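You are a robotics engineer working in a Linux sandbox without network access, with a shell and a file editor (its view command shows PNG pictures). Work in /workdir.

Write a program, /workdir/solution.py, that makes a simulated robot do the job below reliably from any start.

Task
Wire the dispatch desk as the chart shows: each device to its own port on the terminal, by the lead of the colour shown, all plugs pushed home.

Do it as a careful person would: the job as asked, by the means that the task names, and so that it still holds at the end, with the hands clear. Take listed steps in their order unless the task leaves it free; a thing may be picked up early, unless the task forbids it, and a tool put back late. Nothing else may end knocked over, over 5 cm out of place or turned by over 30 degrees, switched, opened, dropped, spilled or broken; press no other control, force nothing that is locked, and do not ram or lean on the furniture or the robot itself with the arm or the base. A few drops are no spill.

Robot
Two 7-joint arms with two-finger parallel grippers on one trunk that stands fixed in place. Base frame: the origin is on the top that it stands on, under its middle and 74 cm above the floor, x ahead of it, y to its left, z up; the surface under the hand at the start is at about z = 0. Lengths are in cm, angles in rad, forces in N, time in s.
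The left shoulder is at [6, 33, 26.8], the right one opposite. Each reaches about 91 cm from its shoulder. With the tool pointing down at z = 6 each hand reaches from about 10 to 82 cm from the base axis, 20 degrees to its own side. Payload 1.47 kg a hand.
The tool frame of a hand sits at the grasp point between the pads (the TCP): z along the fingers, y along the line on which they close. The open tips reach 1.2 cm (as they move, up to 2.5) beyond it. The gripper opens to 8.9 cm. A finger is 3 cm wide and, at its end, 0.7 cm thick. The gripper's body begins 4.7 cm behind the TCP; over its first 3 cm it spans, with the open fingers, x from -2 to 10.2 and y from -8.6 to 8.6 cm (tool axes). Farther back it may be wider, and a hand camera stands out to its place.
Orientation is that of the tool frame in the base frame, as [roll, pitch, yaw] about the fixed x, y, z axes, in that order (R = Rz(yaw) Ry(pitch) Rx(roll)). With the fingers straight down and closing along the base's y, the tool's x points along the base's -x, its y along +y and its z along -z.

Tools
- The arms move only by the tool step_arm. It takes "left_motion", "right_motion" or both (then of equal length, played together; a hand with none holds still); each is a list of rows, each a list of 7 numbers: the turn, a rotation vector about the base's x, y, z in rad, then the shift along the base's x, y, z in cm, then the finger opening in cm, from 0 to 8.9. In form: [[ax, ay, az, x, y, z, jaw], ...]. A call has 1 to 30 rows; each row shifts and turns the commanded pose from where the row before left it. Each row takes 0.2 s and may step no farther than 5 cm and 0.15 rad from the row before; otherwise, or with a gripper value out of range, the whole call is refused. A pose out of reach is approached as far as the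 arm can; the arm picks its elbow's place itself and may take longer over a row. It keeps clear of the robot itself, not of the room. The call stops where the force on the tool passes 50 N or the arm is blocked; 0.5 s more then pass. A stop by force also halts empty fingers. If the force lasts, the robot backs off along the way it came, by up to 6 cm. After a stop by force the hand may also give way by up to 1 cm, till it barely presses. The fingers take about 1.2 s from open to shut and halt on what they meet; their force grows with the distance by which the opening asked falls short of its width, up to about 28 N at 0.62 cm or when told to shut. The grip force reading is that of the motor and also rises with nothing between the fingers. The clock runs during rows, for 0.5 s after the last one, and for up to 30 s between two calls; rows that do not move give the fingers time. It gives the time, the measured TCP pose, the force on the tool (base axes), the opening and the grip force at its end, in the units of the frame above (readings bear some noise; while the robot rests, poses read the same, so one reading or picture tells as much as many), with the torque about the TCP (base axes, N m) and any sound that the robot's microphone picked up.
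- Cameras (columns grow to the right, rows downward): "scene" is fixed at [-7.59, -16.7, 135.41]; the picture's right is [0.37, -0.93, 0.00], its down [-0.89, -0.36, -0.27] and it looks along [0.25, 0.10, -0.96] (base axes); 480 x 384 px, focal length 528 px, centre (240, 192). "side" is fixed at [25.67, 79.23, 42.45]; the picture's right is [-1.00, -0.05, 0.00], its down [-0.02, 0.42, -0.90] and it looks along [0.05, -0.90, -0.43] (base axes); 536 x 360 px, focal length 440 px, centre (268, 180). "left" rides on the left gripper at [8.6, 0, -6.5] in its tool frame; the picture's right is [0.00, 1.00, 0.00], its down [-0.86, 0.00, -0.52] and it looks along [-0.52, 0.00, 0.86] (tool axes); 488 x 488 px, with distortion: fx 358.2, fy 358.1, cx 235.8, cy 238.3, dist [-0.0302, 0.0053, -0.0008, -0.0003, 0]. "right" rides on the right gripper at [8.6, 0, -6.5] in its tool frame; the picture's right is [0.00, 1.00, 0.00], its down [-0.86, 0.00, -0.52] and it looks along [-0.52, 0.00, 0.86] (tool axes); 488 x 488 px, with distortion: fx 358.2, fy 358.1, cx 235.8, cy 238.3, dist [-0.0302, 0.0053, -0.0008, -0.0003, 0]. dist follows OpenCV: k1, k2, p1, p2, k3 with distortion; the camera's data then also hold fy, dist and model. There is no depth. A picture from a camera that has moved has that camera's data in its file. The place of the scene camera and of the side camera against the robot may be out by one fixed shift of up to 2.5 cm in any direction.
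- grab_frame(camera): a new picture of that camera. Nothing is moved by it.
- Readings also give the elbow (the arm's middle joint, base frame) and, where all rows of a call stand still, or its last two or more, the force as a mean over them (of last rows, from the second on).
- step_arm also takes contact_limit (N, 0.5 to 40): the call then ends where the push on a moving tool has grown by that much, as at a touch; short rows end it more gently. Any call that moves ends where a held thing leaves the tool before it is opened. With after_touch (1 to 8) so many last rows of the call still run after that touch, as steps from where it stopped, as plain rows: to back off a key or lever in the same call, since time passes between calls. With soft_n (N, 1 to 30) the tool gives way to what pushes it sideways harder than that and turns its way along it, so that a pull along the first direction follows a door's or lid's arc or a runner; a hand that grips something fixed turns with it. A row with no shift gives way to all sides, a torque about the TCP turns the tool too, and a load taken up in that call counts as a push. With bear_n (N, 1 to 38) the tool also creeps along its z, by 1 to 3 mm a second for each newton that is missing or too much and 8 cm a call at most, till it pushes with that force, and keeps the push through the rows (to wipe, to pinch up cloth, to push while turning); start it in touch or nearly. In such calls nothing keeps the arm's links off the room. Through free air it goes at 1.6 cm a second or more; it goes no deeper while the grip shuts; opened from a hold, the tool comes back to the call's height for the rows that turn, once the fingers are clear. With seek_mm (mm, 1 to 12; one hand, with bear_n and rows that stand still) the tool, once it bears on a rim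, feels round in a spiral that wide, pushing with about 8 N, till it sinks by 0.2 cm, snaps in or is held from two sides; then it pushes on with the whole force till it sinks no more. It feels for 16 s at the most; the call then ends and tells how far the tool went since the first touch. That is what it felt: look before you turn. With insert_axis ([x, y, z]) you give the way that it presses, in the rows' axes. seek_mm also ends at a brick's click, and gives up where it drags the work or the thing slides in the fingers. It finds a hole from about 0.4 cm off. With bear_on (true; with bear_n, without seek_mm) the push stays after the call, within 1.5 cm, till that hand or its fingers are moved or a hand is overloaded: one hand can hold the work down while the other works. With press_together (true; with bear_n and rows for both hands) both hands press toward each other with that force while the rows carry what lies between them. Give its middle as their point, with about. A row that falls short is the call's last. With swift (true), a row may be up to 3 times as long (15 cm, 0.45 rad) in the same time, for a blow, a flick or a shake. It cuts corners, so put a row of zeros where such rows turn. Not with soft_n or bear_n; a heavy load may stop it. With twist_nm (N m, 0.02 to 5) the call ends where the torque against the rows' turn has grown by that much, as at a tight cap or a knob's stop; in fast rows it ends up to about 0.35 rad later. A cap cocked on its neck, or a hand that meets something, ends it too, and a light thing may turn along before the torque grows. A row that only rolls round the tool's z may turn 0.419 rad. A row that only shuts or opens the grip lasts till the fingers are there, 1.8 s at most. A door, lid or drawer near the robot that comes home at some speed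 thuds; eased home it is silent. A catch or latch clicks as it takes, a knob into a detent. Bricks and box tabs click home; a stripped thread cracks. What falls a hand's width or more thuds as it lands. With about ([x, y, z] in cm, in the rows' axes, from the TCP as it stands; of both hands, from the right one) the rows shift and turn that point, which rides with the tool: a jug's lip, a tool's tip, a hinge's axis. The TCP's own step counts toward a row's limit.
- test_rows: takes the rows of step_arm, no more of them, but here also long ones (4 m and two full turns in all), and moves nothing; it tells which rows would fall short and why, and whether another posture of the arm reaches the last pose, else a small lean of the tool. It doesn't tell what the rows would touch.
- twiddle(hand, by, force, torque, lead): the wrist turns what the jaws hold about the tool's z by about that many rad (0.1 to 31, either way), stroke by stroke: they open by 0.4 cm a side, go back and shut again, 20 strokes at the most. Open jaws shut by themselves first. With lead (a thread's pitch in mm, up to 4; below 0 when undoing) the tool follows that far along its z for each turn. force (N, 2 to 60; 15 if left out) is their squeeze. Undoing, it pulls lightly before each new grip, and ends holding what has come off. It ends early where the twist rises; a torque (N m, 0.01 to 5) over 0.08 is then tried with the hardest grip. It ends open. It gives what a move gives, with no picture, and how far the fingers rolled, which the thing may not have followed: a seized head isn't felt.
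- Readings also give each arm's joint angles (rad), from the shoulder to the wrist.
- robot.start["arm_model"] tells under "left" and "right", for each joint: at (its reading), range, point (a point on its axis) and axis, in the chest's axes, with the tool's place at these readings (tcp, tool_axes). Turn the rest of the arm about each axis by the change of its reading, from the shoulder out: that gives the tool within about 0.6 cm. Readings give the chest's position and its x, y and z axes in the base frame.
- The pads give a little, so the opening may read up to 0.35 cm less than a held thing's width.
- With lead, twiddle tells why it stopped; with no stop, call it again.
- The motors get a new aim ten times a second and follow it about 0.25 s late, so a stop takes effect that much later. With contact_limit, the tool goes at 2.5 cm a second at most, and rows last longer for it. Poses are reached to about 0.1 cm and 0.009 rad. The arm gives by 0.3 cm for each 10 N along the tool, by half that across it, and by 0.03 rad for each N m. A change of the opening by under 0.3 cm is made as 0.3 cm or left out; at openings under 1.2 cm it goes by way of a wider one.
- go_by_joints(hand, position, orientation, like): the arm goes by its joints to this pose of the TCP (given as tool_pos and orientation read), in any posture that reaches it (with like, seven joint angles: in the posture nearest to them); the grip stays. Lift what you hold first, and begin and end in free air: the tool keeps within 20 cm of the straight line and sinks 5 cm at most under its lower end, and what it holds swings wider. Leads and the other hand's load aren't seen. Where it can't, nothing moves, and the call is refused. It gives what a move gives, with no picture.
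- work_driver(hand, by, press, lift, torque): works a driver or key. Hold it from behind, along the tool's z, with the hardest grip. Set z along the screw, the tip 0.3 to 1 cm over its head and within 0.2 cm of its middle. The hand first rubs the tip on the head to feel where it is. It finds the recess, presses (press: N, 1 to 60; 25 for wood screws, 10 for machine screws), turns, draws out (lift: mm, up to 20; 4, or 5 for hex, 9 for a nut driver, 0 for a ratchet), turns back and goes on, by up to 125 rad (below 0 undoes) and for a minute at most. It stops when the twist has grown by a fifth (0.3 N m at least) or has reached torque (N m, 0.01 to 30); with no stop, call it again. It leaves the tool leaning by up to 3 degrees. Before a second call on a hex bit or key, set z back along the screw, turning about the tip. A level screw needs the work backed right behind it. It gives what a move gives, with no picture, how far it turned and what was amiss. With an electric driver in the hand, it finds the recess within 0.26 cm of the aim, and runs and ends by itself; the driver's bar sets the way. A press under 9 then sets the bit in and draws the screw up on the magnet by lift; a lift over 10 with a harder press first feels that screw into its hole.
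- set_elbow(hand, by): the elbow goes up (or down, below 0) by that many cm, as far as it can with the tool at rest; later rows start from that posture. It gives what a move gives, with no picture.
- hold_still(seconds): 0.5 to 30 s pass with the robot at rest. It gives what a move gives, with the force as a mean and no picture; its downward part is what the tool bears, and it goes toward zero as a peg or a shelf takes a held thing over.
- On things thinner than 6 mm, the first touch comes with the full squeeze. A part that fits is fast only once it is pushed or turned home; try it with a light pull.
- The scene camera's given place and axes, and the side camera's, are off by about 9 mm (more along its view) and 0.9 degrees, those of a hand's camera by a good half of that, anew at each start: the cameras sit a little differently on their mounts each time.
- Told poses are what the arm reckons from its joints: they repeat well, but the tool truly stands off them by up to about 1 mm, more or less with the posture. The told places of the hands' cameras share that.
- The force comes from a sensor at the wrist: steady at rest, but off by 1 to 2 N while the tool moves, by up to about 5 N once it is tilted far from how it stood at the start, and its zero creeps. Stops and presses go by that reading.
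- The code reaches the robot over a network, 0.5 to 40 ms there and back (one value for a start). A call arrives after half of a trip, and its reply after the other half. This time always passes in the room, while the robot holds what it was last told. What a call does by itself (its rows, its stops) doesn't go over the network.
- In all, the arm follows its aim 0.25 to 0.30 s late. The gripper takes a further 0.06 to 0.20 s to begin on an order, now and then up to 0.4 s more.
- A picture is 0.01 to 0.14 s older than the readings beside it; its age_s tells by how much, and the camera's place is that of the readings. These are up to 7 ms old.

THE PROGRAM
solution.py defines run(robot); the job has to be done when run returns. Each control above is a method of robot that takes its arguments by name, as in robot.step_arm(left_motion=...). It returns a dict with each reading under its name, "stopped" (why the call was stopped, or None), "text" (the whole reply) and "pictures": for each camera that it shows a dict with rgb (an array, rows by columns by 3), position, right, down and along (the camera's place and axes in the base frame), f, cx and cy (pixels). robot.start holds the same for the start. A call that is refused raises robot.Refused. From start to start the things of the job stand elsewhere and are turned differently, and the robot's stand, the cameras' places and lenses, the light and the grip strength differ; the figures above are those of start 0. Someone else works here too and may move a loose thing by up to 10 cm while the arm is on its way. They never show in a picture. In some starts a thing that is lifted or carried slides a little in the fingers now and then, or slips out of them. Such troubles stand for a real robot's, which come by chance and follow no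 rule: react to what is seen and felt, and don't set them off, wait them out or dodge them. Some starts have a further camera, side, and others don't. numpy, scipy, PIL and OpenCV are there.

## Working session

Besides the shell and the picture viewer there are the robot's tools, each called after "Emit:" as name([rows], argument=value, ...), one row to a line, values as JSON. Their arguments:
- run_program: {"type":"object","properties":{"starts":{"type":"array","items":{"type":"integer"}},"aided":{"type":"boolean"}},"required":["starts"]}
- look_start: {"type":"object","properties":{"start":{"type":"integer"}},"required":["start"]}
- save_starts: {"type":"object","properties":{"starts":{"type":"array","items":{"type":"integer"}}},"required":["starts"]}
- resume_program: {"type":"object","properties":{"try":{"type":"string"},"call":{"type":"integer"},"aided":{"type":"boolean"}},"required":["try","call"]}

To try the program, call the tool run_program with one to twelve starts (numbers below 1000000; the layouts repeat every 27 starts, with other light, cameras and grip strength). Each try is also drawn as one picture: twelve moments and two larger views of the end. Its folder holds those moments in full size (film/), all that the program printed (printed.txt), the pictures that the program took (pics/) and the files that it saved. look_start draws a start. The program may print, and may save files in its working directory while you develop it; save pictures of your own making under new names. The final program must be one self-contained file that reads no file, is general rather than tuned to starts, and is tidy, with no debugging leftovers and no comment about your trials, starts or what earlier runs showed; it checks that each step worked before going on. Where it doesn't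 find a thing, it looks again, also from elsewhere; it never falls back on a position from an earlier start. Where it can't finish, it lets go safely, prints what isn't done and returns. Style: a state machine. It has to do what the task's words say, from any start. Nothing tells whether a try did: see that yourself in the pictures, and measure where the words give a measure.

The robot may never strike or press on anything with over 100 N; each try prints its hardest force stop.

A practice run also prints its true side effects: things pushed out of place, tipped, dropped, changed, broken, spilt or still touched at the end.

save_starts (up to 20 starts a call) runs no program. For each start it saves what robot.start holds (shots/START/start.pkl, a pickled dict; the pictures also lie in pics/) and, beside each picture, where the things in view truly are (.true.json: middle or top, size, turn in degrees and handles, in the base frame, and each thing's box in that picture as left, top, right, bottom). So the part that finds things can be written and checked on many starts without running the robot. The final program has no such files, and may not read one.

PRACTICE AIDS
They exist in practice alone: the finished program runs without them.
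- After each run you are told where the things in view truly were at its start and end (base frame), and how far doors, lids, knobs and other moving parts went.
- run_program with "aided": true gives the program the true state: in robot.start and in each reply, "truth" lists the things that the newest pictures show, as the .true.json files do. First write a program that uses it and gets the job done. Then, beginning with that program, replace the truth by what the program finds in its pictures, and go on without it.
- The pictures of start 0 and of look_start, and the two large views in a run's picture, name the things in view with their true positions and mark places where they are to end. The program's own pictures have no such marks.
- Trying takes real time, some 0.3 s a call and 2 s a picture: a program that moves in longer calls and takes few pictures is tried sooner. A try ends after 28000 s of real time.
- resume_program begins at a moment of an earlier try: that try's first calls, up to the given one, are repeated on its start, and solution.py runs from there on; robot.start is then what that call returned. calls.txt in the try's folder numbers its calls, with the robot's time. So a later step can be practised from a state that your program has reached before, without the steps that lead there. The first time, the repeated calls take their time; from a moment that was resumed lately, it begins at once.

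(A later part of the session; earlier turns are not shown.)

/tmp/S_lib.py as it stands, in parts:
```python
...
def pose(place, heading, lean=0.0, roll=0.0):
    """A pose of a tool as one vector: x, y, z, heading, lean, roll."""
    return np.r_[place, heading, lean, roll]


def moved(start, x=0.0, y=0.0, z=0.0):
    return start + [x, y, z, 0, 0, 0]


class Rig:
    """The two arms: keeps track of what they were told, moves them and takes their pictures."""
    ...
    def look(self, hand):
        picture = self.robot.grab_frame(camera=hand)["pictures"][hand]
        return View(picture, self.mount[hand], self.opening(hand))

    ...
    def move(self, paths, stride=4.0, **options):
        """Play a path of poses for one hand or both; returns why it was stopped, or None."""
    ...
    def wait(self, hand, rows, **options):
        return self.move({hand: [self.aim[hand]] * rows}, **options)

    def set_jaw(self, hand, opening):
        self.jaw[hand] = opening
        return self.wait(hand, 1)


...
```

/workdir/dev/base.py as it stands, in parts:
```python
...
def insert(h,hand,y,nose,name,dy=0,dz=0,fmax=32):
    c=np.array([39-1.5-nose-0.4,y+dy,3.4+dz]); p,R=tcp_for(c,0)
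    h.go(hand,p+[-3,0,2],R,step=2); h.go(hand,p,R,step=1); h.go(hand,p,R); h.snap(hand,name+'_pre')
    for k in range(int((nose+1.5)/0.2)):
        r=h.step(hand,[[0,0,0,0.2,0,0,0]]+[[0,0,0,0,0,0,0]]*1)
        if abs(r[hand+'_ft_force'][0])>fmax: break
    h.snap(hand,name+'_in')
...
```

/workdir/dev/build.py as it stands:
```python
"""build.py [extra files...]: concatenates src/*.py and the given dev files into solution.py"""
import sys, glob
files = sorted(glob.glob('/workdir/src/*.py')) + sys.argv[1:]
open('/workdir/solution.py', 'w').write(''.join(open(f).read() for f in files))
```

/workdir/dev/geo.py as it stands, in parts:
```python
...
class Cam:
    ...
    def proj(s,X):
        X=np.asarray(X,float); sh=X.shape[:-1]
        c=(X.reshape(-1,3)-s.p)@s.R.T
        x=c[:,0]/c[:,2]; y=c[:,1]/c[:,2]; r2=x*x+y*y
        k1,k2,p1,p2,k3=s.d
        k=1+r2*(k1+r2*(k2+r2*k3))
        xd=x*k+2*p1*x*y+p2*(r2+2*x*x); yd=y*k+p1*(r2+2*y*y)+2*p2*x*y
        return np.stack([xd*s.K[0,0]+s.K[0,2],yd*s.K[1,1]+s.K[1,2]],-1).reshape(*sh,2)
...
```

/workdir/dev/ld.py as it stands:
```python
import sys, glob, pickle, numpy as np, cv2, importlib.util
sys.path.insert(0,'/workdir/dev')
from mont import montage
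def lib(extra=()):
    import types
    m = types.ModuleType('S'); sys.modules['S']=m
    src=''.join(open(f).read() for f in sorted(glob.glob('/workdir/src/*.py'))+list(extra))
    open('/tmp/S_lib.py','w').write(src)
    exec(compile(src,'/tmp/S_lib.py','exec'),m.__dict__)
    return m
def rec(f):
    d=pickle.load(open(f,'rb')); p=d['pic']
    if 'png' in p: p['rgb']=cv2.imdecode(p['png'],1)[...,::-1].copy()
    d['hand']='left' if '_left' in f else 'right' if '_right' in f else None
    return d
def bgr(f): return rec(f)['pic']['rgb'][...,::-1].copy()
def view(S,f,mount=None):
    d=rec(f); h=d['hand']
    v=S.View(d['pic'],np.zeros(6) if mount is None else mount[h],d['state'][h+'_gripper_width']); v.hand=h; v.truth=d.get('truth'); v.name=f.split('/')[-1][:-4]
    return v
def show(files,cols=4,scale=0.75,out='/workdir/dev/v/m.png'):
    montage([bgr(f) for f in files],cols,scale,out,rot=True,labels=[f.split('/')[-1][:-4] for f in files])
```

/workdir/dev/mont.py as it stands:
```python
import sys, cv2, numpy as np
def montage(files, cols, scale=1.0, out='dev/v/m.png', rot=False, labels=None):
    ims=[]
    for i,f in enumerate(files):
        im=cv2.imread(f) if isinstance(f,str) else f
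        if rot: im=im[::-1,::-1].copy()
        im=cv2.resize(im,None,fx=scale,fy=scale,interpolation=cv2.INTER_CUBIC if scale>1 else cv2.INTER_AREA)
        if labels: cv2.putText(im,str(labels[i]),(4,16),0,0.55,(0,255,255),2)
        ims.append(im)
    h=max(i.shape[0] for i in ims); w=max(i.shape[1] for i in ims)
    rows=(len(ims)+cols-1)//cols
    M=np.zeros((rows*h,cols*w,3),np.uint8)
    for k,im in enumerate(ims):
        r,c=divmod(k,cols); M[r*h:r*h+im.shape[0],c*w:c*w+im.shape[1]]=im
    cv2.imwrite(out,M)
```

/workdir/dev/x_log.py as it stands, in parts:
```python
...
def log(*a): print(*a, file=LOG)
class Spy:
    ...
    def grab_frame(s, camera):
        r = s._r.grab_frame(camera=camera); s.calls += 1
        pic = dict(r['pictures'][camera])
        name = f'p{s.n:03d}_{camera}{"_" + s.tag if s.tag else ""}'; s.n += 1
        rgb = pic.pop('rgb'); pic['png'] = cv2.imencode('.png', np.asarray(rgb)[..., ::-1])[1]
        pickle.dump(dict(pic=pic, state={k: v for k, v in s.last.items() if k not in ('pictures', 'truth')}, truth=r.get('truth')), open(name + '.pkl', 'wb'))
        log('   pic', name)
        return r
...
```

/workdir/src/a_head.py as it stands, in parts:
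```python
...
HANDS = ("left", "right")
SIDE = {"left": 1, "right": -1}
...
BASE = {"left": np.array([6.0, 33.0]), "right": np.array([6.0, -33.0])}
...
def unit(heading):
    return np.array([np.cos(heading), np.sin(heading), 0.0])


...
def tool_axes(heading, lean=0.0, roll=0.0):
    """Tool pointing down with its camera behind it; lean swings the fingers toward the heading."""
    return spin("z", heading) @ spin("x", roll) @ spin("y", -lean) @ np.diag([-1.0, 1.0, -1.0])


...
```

```bash
cd /workdir && ls runs/004_start0/other* runs/005_start0/*.png runs/006_start0/*.png | tr '\n' ' '; python3 -c "
import sys; sys.path.insert(0,'dev')
from ld import *
fs=sorted(glob.glob('runs/004_start0/other*.png'))
montage(fs,3,1.0,'dev/v/m.png',rot=True)
for f in fs:
    d=rec(f[:-3]+'pkl'); print({k:v for k,v in d['state'].items() if 'pos' in k or 'ori' in k or 'width' in k},d['pic']['position'])
"
```

```text
runs/004_start0/other_0.pkl runs/004_start0/other_0.png runs/005_start0/film.png runs/005_start0/s1.png runs/005_start0/s2.png runs/005_start0/s3.png runs/005_start0/y1_above.png runs/005_start0/y1_done.png runs/005_start0/y1_grip.png runs/005_start0/y1_in.png runs/005_start0/y1_lift.png runs/005_start0/y1_open.png runs/005_start0/y1_pre.png runs/005_start0/y2_above.png runs/005_start0/y2_done.png runs/005_start0/y2_grip.png runs/005_start0/y2_in.png runs/005_start0/y2_lift.png runs/005_start0/y2_open.png runs/005_start0/y2_pre.png runs/006_start0/film.png runs/006_start0/g1_above.png runs/006_start0/g1_done.png runs/006_start0/g1_grip.png runs/006_start0/g1_in.png runs/006_start0/g1_lift.png runs/006_start0/g1_open.png runs/006_start0/g1_pre.png runs/006_start0/g2_above.png runs/006_start0/g2_done.png runs/006_start0/g2_grip.png runs/006_start0/g2_in.png runs/006_start0/g2_lift.png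 runs/006_start0/g2_open.png runs/006_start0/g2_pre.png runs/006_start0/s1.png runs/006_start0/s2.png runs/006_start0/s3.png runs/006_start0/s4.png runs/006_start0/s5.png runs/006_start0/y1_above.png runs/006_start0/y1_done.png runs/006_start0/y1_grip.png runs/006_start0/y1_in.png runs/006_start0/y1_lift.png runs/006_start0/y1_open.png runs/006_start0/y1_pre.png runs/006_start0/y2_above.png runs/006_start0/y2_done.png runs/006_start0/y2_grip.png runs/006_start0/y2_in.png runs/006_start0/y2_lift.png runs/006_start0/y2_open.png runs/006_start0/y2_pre.png {'left_tool_pos': [27.99, 10.02, 11.96], 'left_orientation': [3.14, -0.002, -1.569], 'left_gripper_width': 2.61, 'right_tool_pos': [27.97, -11.95, 15.96], 'right_orientation': [3.14, 0.527, -2.527], 'right_gripper_width': 8.88, 'chest position': [-0.0, 0.0, 26.79]} [ 19.22 -18.14  17.25]
```

View /workdir/dev/v/m.png

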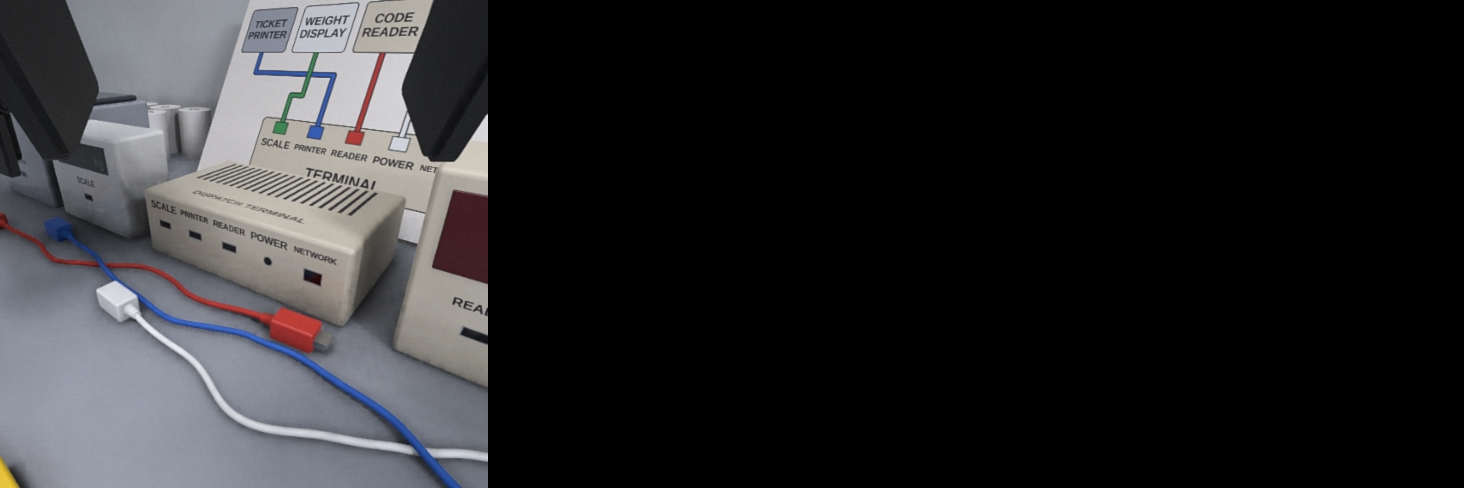

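```bash
cd /workdir && sed -i 's/^BODY_HALF = .*/BODY_HALF = np.array([1.5, 0.822, 0.8])   # plug body: along its axis, across, up/; s/^BODY_ROUNDING = .*/BODY_ROUNDING = 0.2/' src/a_head.py && cat > dev/x_exp.py <<'EOF'


def run(robot):
    robot = Spy(robot)
    rig = Rig(robot)
    R = np.radians
    def truth(name):
        t = [x for x in robot._r.grab_frame(camera='scene')['truth'] + robot._r.grab_frame(camera='left')['truth'] + robot._r.grab_frame(camera='right')['truth'] if x['name'] == name]
        t = list({str(x['centre']): x for x in t}.values())
        log('   truth', [(x['centre'], x.get('yaw'), x.get('tilt'), x.get('size'), x.get('foot_top_z')) for x in t])
        return t
    def gp(c, h, lean, roll, jaw, floor, back):
        A = tool_axes(h, lean, roll)
        z = floor + 1.6 * np.sin(abs(lean)) + (jaw / 2 + 0.7) * np.sin(abs(roll))
        return pose(np.r_[c[:2], z] - back * unit(h) - 2.37 * A[:, 2], h, lean, roll)
    rig.jaw = {'left': 2.6, 'right': 2.6}
    rig.move({h: [pose([*rig.aim[h][:2], 32], 0), pose([30, SIDE[h] * 33, 30], SIDE[h] * R(20))] for h in HANDS})
    rig.move({'left': [pose([27, 48, 22], R(90))]}); robot.grab_frame('side')
    rig.move({'left': [pose([27, 48, 22], R(180))]}); robot.grab_frame('side')
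    rig.move({h: [pose([23, SIDE[h] * 50, 30], SIDE[h] * R(60)), pose([6, SIDE[h] * 57, 30], SIDE[h] * R(90))] for h in HANDS})
    robot.grab_frame('scene'); robot.grab_frame('side')
    for h in HANDS:
        rig.jaw[h] = 0.0
        rig.move({h: [pose([23, SIDE[h] * 50, 30], SIDE[h] * R(60)), pose([30, SIDE[h] * 33, 25], 0), pose([33, SIDE[h] * 54, 25], SIDE[h] * R(30)), pose([33, SIDE[h] * 54, 3.2], SIDE[h] * R(30))]})
        rig.move({h: [moved(rig.aim[h], z=-1.5)]}, stride=0.06, contact_limit=2)
        rig.move({h: [moved(rig.aim[h], z=25), pose([23, SIDE[h] * 50, 30], SIDE[h] * R(60)), pose([6, SIDE[h] * 57, 30], SIDE[h] * R(90))]})
    h = 'left'
    t = max(truth('blue plug'), key=lambda x: x['centre'][1]); hd = R(t['yaw'] + 90)
    rig.jaw[h] = 2.6
    g = gp(np.array(t['centre']), hd, 0, R(-24), 2.6, 0.12, 0.3)
    rig.move({h: [pose([23, 50, 30], R(60)), pose([30, 33, 25], R(60)), moved(g, z=15), moved(g, z=3)]}); rig.look(h)
    rig.move({h: [g]}, stride=0.5, contact_limit=5)
    rig.set_jaw(h, 0); rig.wait(h, 2); rig.look(h); truth('blue plug')
    rig.move({h: [moved(g, z=3), moved(g, x=-5, y=10, z=3), moved(g, x=-5, y=10, z=0.1)]}, stride=1.0, contact_limit=6); rig.look(h); truth('blue plug')
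    rig.set_jaw(h, 2.6); rig.move({h: [moved(rig.aim[h], z=10)]}); rig.look(h); truth('blue plug')
    # cable grip behind the yellow plug
    t = max(truth('yellow plug'), key=lambda x: x['centre'][1]); hd = R(t['yaw'] + 90)
    g = gp(np.array(t['centre']), hd, 0, 0, 2.0, 0.08, 5.0)
    rig.jaw[h] = 2.0
    h2 = 'right'
    if np.linalg.norm(g[:2] - BASE[h]) < 19.5: g = gp(np.array(max(truth('red plug'), key=lambda x: x['centre'][1])['centre']), hd, 0, 0, 2.0, 0.08, 5.0)
    rig.move({h: [moved(g, z=12), moved(g, z=2)]}); rig.look(h)
    rig.move({h: [g]}, stride=0.4, contact_limit=4)
    rig.set_jaw(h, 0); rig.wait(h, 2); rig.look(h)
    rig.move({h: [moved(g, z=1), moved(g, x=-3, y=8, z=1), moved(g, x=-3, y=8, z=0.2)]}, stride=1.0, contact_limit=6); rig.look(h)
    rig.set_jaw(h, 2.0); rig.move({h: [moved(rig.aim[h], z=10)]}); rig.look(h); truth('yellow plug'); truth('red plug')
EOF
python3 dev/build.py dev/x_log.py dev/x_exp.py
```

```text
(no output)
```

Emit:
run_program(starts=[0,6], aided=true)

```text
start 0: the program ran to its end; ended at 80 s after 60 calls; force stops 0; side effects: none; picture: runs/010_start0/film.png
truly, at the start (base frame, cm): blue lead middle [33.5, -5.5, 0.5]; blue plug middle [35.4, 17.7, 0.8], turned -6.0 degrees; blue plug middle [30.3, -28.5, 0.8], turned 171.0 degrees; green lead middle [17.1, -25.1, 0.3]; green plug middle [14.7, -7.3, 0.8], turned 8.0 degrees; green plug middle [19.5, -42.9, 0.8], turned -172.0 degrees; red lead middle [34.5, 8.3, 0.3]; red plug middle [32.4, 26.0, 0.8], turned 6.0 degrees; red plug middle [36.4, -9.5, 0.8], turned -175.0 degrees; white lead middle [32.3, -16.5, 0.3]; white plug middle [31.5, 2.5, 0.8], turned -6.0 degrees; white plug middle [32.6, -35.4, 0.8], turned 170.0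 degrees; yellow lead middle [21.5, 15.0, 0.3]; yellow plug middle [22.7, 34.6, 0.8], turned -4.0 degrees; yellow plug middle [20.2, -4.6, 0.8], turned 176.0 degrees; wiring chart middle [64.2, -3.5, 13.3], turned -92.0 degrees
truly, at the end (base frame, cm): blue lead middle [30.1, 8.7, 0.3]; blue plug middle [26.4, 31.9, 0.8], turned 14.0 degrees; blue plug middle [31.0, -14.7, 0.8], turned 176.0 degrees; green lead middle [17.1, -25.1, 0.3]; green plug middle [14.7, -7.3, 0.8], turned 8.0 degrees; green plug middle [19.5, -42.9, 0.8], turned -172.0 degrees; red lead middle [31.6, 16.3, 0.3]; red plug middle [29.6, 34.1, 0.8], turned 7.0 degrees; red plug middle [34.8, -1.4, 0.8], turned -168.0 degrees; white lead middle [32.5, -16.1, 0.3]; white plug middle [30.6, 3.3, 0.8], turned 3.0 degrees; white plug middle [32.6, -35.4, 0.8], turned 172.0 degrees; yellow lead middle [21.5, 15.0, 0.3]; yellow plug middle [22.7, 34.6, 0.8], turned -4.0 degrees; yellow plug middle [20.2, -4.6, 0.8], turned 176.0 degrees; ticket roll middle [62.0, 34.0, 4.0], turned -90.0 degrees

start 6: the program ran to its end; ended at 72 s after 60 calls; force stops 1, the hardest at 50 N; side effects: none; picture: runs/010_start6/film.png
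truly, at the start (base frame, cm): blue lead middle [33.5, -7.8, 0.3]; blue plug middle [34.0, 15.6, 0.8], turned -1.0 degrees; blue plug middle [32.9, -31.2, 0.8], turned 179.0 degrees; green lead middle [13.8, -12.4, 0.3]; green plug middle [7.6, 4.3, 0.8], turned 21.0 degrees; green plug middle [20.1, -29.3, 0.8], turned -159.0 degrees; red lead middle [31.3, 31.9, 0.3]; red plug middle [35.6, 49.3, 0.8], turned -14.0 degrees; red plug middle [27.0, 14.5, 0.8], turned 166.0 degrees; white lead middle [24.9, -22.7, 0.3]; white plug middle [25.1, -3.2, 0.8], turned 0.0 degrees; white plug middle [24.7, -42.1, 0.8], turned 180.0 degrees; yellow lead middle [18.1, 23.2, 0.3]; yellow plug middle [22.9, 42.2, 0.8], turned -14.0 degrees; yellow plug middle [13.3, 4.1, 0.8], turned 166.0 degrees; wiring chart middle [62.4, 2.7, 13.3], turned -91.0 degrees
truly, at the end (base frame, cm): blue lead middle [31.5, -0.9, 0.3]; blue plug middle [31.9, 22.5, 0.8], turned -5.0 degrees; blue plug middle [32.8, -24.4, 0.8], turned -175.0 degrees; green lead middle [13.8, -12.4, 0.3]; green plug middle [7.6, 4.3, 0.8], turned 21.0 degrees; green plug middle [20.1, -29.3, 0.8], turned -159.0 degrees; red lead middle [31.3, 31.9, 0.3]; red plug middle [35.6, 49.3, 0.8], turned -14.0 degrees; red plug middle [27.0, 14.5, 0.8], turned 166.0 degrees; white lead middle [24.9, -22.7, 0.3]; white plug middle [25.1, -3.2, 0.8], turned 0.0 degrees; white plug middle [24.7, -42.1, 0.8], turned 180.0 degrees; yellow lead middle [18.1, 23.2, 0.3]; yellow plug middle [22.9, 42.2, 0.8], turned -14.0 degrees; yellow plug middle [13.3, 4.1, 0.8], turned 166.0 degrees; ticket roll middle [62.5, 46.0, 4.0], turned -90.0 degrees
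```

```bash
cd /workdir && for s in 0 6; do grep -v "pic p" runs/010_start$s/log.txt | sed 's/ q\[[^]]*\]//' | cut -c1-230 | tail -n +9; echo; done; python3 -c "
import sys; sys.path.insert(0,'dev')
from data import *
S=lib(); from geo import Cam
ims=[]
for f in sorted(glob.glob('runs/010_start0/p*side.pkl'))[:2]:
    d=rec(f); c=Cam(d['pic']); T=np.array(d['state']['left_tool_pos'])
    X,Z=np.meshgrid(np.arange(16,-16,-0.05),np.arange(24,-4,-0.05)); P=np.stack([T[0]+X,np.full_like(X,T[1]),T[2]+Z],-1)
    uv=c.proj(P).astype(np.float32); im=cv2.remap(c.rgb,uv[...,0],uv[...,1],cv2.INTER_CUBIC)[...,::-1].copy()
    im[::40,::4]=(0,255,255); im[::4,::40]=(0,255,255); ims.append(im)
ims.append(bgr(glob.glob('runs/010_start0/p*scene.pkl')[0]))
montage(ims,3,0.85,'dev/v/m.png')
"
```

```text
        ["stopped in row 15 (left hand): the force on the tool changed by as much as was asked; the commanded pose now lies on the row's line, as far along as the tool got"]
   #11 [30.4] l [6.14, 57.06, 29.96] h90.0 l-0.0 r0.2 F[-0.1, 0.2, -0.4] w0.0   (9s)
   #12 [36.2] r [32.99, -53.86, 3.06] h-29.7 l0.1 r0.2 F[-0.4, -0.1, 0.2] w0.0   (12s)
   #13 [39.5] r [33.0, -53.88, 2.44] h-29.7 l0.3 r0.2 F[0.1, 0.1, 0.7] w0.0 {'contact_limit': 2} stopped in row 14 (right hand): the force on the tool changed by as much as was asked; the commanded pose now lies on the row's line,
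        ["stopped in row 14 (right hand): the force on the tool changed by as much as was asked; the commanded pose now lies on the row's line, as far along as the tool got"]
   #14 [43.6] r [5.95, -56.98, 30.02] h-90.0 l-0.1 r-0.0 F[0.3, 0.2, -0.1] w0.0   (8s)
   truth [([35.4, 17.7, 0.8], -6.0, 89, [1.7, 1.6, 4.9], [0.0, 1.7]), ([30.3, -28.5, 0.8], 171.0, 90, [1.7, 1.6, 4.9], [0.0, 1.6])]
   #15 [49.1] l [34.52, 17.56, 6.02] h84.0 l-0.0 r-24.0 F[-0.2, 0.3, -0.3] w2.61   (13s)
   #17 [51.4] l [34.51, 17.59, 3.06] h84.0 l-0.0 r-24.0 F[-0.9, 0.7, 1.4] w2.61 {'contact_limit': 5} stopped in row 6 (left hand): the force on the tool changed by as much as was asked; the commanded pose now lies on the row's lin
        ["stopped in row 6 (left hand): the force on the tool changed by as much as was asked; the commanded pose now lies on the row's line, as far along as the tool got"]
   #18 [52.6] l [34.5, 17.6, 3.06] h84.0 l-0.0 r-23.9 F[-0.5, 0.7, 0.6] w2.01   (5s)
   #19 [53.6] l [34.5, 17.6, 3.06] h84.0 l-0.0 r-24.0 F[-0.1, 0.4, 0.0] w2.01   (3s)
   truth [([35.4, 17.7, 0.8], -6.0, 89, [1.7, 1.6, 4.9], [0.0, 1.7]), ([30.3, -28.5, 0.8], 171.0, 90, [1.7, 1.6, 4.9], [0.0, 1.6])]
   #21 [63.1] l [29.41, 27.49, 3.43] h84.0 l-0.0 r-24.0 F[-0.3, 0.3, 1.3] w2.01 {'contact_limit': 6} stopped in row 19 (left hand): the force on the tool changed by as much as was asked; the commanded pose now lies on the row's li
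        ["stopped in row 19 (left hand): the force on the tool changed by as much as was asked; the commanded pose now lies on the row's line, as far along as the tool got"]
   truth [([30.3, 27.6, 1.2], -6.0, 89, [1.7, 1.6, 4.9], [0.4, 2.1]), ([31.6, -19.1, 0.8], 178.0, 90, [1.7, 1.6, 4.9], [0.0, 1.6])]
   #23 [64.2] l [29.41, 27.49, 3.43] h84.0 l-0.0 r-24.0 F[-0.2, 0.4, -0.4] w2.55   (4s)
   #24 [65.4] l [29.33, 27.47, 13.4] h84.0 l0.1 r-24.1 F[0.1, 0.2, -0.4] w2.55   (3s)
   truth [([30.5, 27.6, 0.8], 0.0, 90, [1.7, 1.6, 4.9], [0.0, 1.6]), ([31.6, -19.1, 0.8], 178.0, 90, [1.7, 1.6, 4.9], [0.0, 1.6])]
   truth [([22.7, 34.6, 0.8], -4.0, 90, [1.7, 1.6, 5.3], [0.0, 1.6]), ([20.2, -4.6, 0.8], 176.0, 90, [1.7, 1.6, 5.3], [0.0, 1.6])]
   truth [([32.5, 26.1, 0.8], 6.0, 90, [1.7, 1.6, 4.9], [0.0, 1.6]), ([36.4, -9.5, 0.8], -175.0, 90, [1.7, 1.6, 4.9], [0.0, 1.6])]
   #26 [68.4] l [32.06, 21.14, 4.49] h86.2 l-0.2 r0.1 F[-0.1, 0.3, -0.3] w1.95   (6s)
   #28 [70.2] l [32.05, 21.12, 2.92] h86.2 l-0.2 r0.2 F[-0.3, 0.2, 1.5] w1.95 {'contact_limit': 4} stopped in row 5 (left hand): the force on the tool changed by as much as was asked; the commanded pose now lies on the row's line,
        ["stopped in row 5 (left hand): the force on the tool changed by as much as was asked; the commanded pose now lies on the row's line, as far along as the tool got"]
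   #29 [71.5] l [32.05, 21.12, 2.92] h86.2 l-0.2 r0.2 F[0.0, 0.3, 0.3] w0.27   (7s)
   #30 [72.5] l [32.05, 21.12, 2.92] h86.2 l-0.2 r0.2 F[-0.2, 0.2, 0.2] w0.27   (5s)
   #32 [77.3] l [29.21, 29.08, 2.82] h85.7 l0.1 r-0.2 F[-0.1, 0.0, 1.8] w0.27 {'contact_limit': 6} stopped in row 11 (left hand): the force on the tool changed by as much as was asked; the commanded pose now lies on the row's line
        ["stopped in row 11 (left hand): the force on the tool changed by as much as was asked; the commanded pose now lies on the row's line, as far along as the tool got"]
   #34 [78.5] l [29.22, 29.08, 2.87] h85.7 l-0.0 r-0.2 F[0.2, 0.1, 1.8] w1.95   (10s)
   #35 [79.7] l [29.16, 29.08, 12.75] h85.7 l0.1 r-0.3 F[-0.1, 0.5, -0.4] w2.01   (6s)
   truth [([22.7, 34.6, 0.8], -4.0, 90, [1.7, 1.6, 5.3], [0.0, 1.6]), ([20.2, -4.6, 0.8], 176.0, 90, [1.7, 1.6, 5.3], [0.0, 1.6])]
   truth [([29.6, 34.1, 0.8], 7.0, 90, [1.7, 1.6, 4.9], [0.0, 1.6]), ([34.8, -1.4, 0.8], -168.0, 90, [1.7, 1.6, 4.9], [0.0, 1.6])]

        ["stopped in row 15 (left hand): the force on the tool changed by as much as was asked; the commanded pose now lies on the row's line, as far along as the tool got"]
   #11 [27.4] l [5.89, 57.01, 29.95] h89.9 l-0.0 r-0.3 F[0.2, -0.1, -0.1] w0.0   (8s)
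   #12 [33.4] r [32.89, -53.94, 3.2] h-29.9 l0.1 r-0.3 F[0.2, 0.0, 0.0] w0.0   (12s)
   #13 [37.0] r [33.01, -53.98, 2.41] h-29.8 l0.1 r-0.2 F[0.1, 0.0, 0.4] w0.0 {'contact_limit': 2} stopped in row 15 (right hand): the force on the tool changed by as much as was asked; the commanded pose now lies on the row's lin
        ["stopped in row 15 (right hand): the force on the tool changed by as much as was asked; the commanded pose now lies on the row's line, as far along as the tool got"]
   #14 [41.8] r [6.04, -57.01, 29.98] h-90.0 l-0.1 r0.1 F[0.0, -0.3, -0.2] w0.0   (10s)
   truth [([34.0, 15.6, 0.8], -1.0, 90, [1.7, 1.6, 4.9], [0.0, 1.6]), ([32.9, -31.2, 0.8], 179.0, 90, [1.7, 1.6, 4.9], [0.0, 1.6])]
   #15 [47.4] l [32.96, 15.26, 6.04] h89.0 l0.1 r-24.0 F[-0.6, 0.4, 1.0] w2.6   (13s)
   #17 [50.0] l [32.94, 15.3, 3.12] h89.0 l0.1 r-24.1 F[-0.6, 0.0, 1.3] w2.6 {'contact_limit': 5}  (6s)
   #18 [51.4] l [32.95, 15.3, 3.14] h89.0 l0.1 r-24.1 F[-0.1, -0.2, 2.2] w1.95   (4s)
   #19 [52.4] l [32.95, 15.3, 3.14] h89.0 l0.1 r-24.1 F[-0.1, 0.0, 2.0] w1.95   (3s)
   truth [([34.0, 15.6, 0.8], -1.0, 90, [1.7, 1.6, 4.9], [0.0, 1.6]), ([32.9, -31.2, 0.8], 179.0, 90, [1.7, 1.6, 4.9], [0.0, 1.6])]
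   #21 [57.5] l [29.59, 21.98, 6.1] h89.0 l0.1 r-24.1 F[-0.5, -0.1, 0.8] w1.95 {'contact_limit': 6}  (24s)
        ['left hand out of reach, approached as far as the arm can: row 12 (row 12: joint 4 at its end (1 is at the shoulder); short by 0.9 cm and 0.0 rad)']
   truth [([30.6, 22.3, 3.8], -1.0, 90, [1.7, 1.6, 4.9], [3.0, 4.6]), ([32.8, -24.4, 0.8], -175.0, 90, [1.7, 1.6, 4.9], [0.0, 1.6])]
   #23 [58.7] l [29.6, 21.98, 6.1] h89.0 l0.1 r-24.1 F[-0.5, 0.1, 1.0] w2.65   (3s)
   #24 [60.7] l [29.55, 21.95, 16.02] h88.9 l-0.0 r-24.1 F[-0.7, 0.1, 1.4] w2.65   (4s)
   truth [([31.9, 22.5, 0.8], -5.0, 90, [1.7, 1.6, 4.9], [0.0, 1.6]), ([32.8, -24.4, 0.8], -175.0, 90, [1.7, 1.6, 4.9], [0.0, 1.6])]
   truth [([22.9, 42.2, 0.8], -14.0, 90, [1.7, 1.6, 5.3], [0.0, 1.6]), ([13.3, 4.1, 0.8], 166.0, 90, [1.7, 1.6, 5.3], [0.0, 1.6])]
   truth [([35.6, 49.3, 0.8], -14.0, 90, [1.7, 1.6, 4.9], [0.0, 1.6]), ([27.0, 14.5, 0.8], 166.0, 90, [1.7, 1.6, 4.9], [0.0, 1.6])]
   #26 [63.6] l [34.4, 44.68, 7.2] h75.6 l-0.7 r0.3 F[0.2, 0.1, 0.1] w2.04  stopped in row 9 (left hand): the force on the tool passed its limit at 50 N (the readings are from after the stop); the commanded pose is now the measure
        ['stops so far: 1, the hardest at 50 N', 'stopped in row 9 (left hand): the force on the tool passed its limit at 50 N (the readings are from after the stop); the commanded pose is now the measured one']
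   #28 [64.7] l [34.47, 44.66, 7.13] h75.8 l-0.7 r0.2 F[0.2, 1.7, 0.5] w2.04 {'contact_limit': 4} stopped in row 2 (left hand): the force on the tool changed by as much as was asked; the commanded pose now lies on the row's line, 
        ['stops so far: 1, the hardest at 50 N', "stopped in row 2 (left hand): the force on the tool changed by as much as was asked; the commanded pose now lies on the row's line, as far along as the tool got"]
   #29 [65.9] l [34.44, 44.61, 7.1] h75.8 l-0.2 r0.4 F[0.3, 0.2, -0.1] w0.0   (2s)
        ['stops so far: 1, the hardest at 50 N']
   #30 [66.9] l [34.45, 44.62, 7.11] h75.8 l-0.2 r0.4 F[0.2, 0.3, 0.2] w0.0   (2s)
        ['stops so far: 1, the hardest at 50 N']
   #32 [68.6] l [34.35, 44.57, 5.47] h75.8 l-0.3 r0.2 F[-0.5, 0.0, 0.4] w0.0 {'contact_limit': 6} stopped in row 3 (left hand): the force on the tool changed by as much as was asked; the commanded pose now lies on the row's line, 
        ['stops so far: 1, the hardest at 50 N', "stopped in row 3 (left hand): the force on the tool changed by as much as was asked; the commanded pose now lies on the row's line, as far along as the tool got"]
   #34 [70.0] l [34.31, 44.72, 5.42] h76.3 l-0.4 r0.2 F[-1.6, 3.9, -0.5] w1.95   (4s)
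        ['stops so far: 1, the hardest at 50 N']
   #35 [71.3] l [34.4, 44.51, 15.49] h75.8 l-0.0 r0.4 F[0.1, 0.2, -0.1] w1.99   (3s)
        ['stops so far: 1, the hardest at 50 N']
   truth [([22.9, 42.2, 0.8], -14.0, 90, [1.7, 1.6, 5.3], [0.0, 1.6]), ([13.3, 4.1, 0.8], 166.0, 90, [1.7, 1.6, 5.3], [0.0, 1.6])]
   truth [([35.6, 49.3, 0.8], -14.0, 90, [1.7, 1.6, 4.9], [0.0, 1.6]), ([27.0, 14.5, 0.8], 166.0, 90, [1.7, 1.6, 4.9], [0.0, 1.6])]
```

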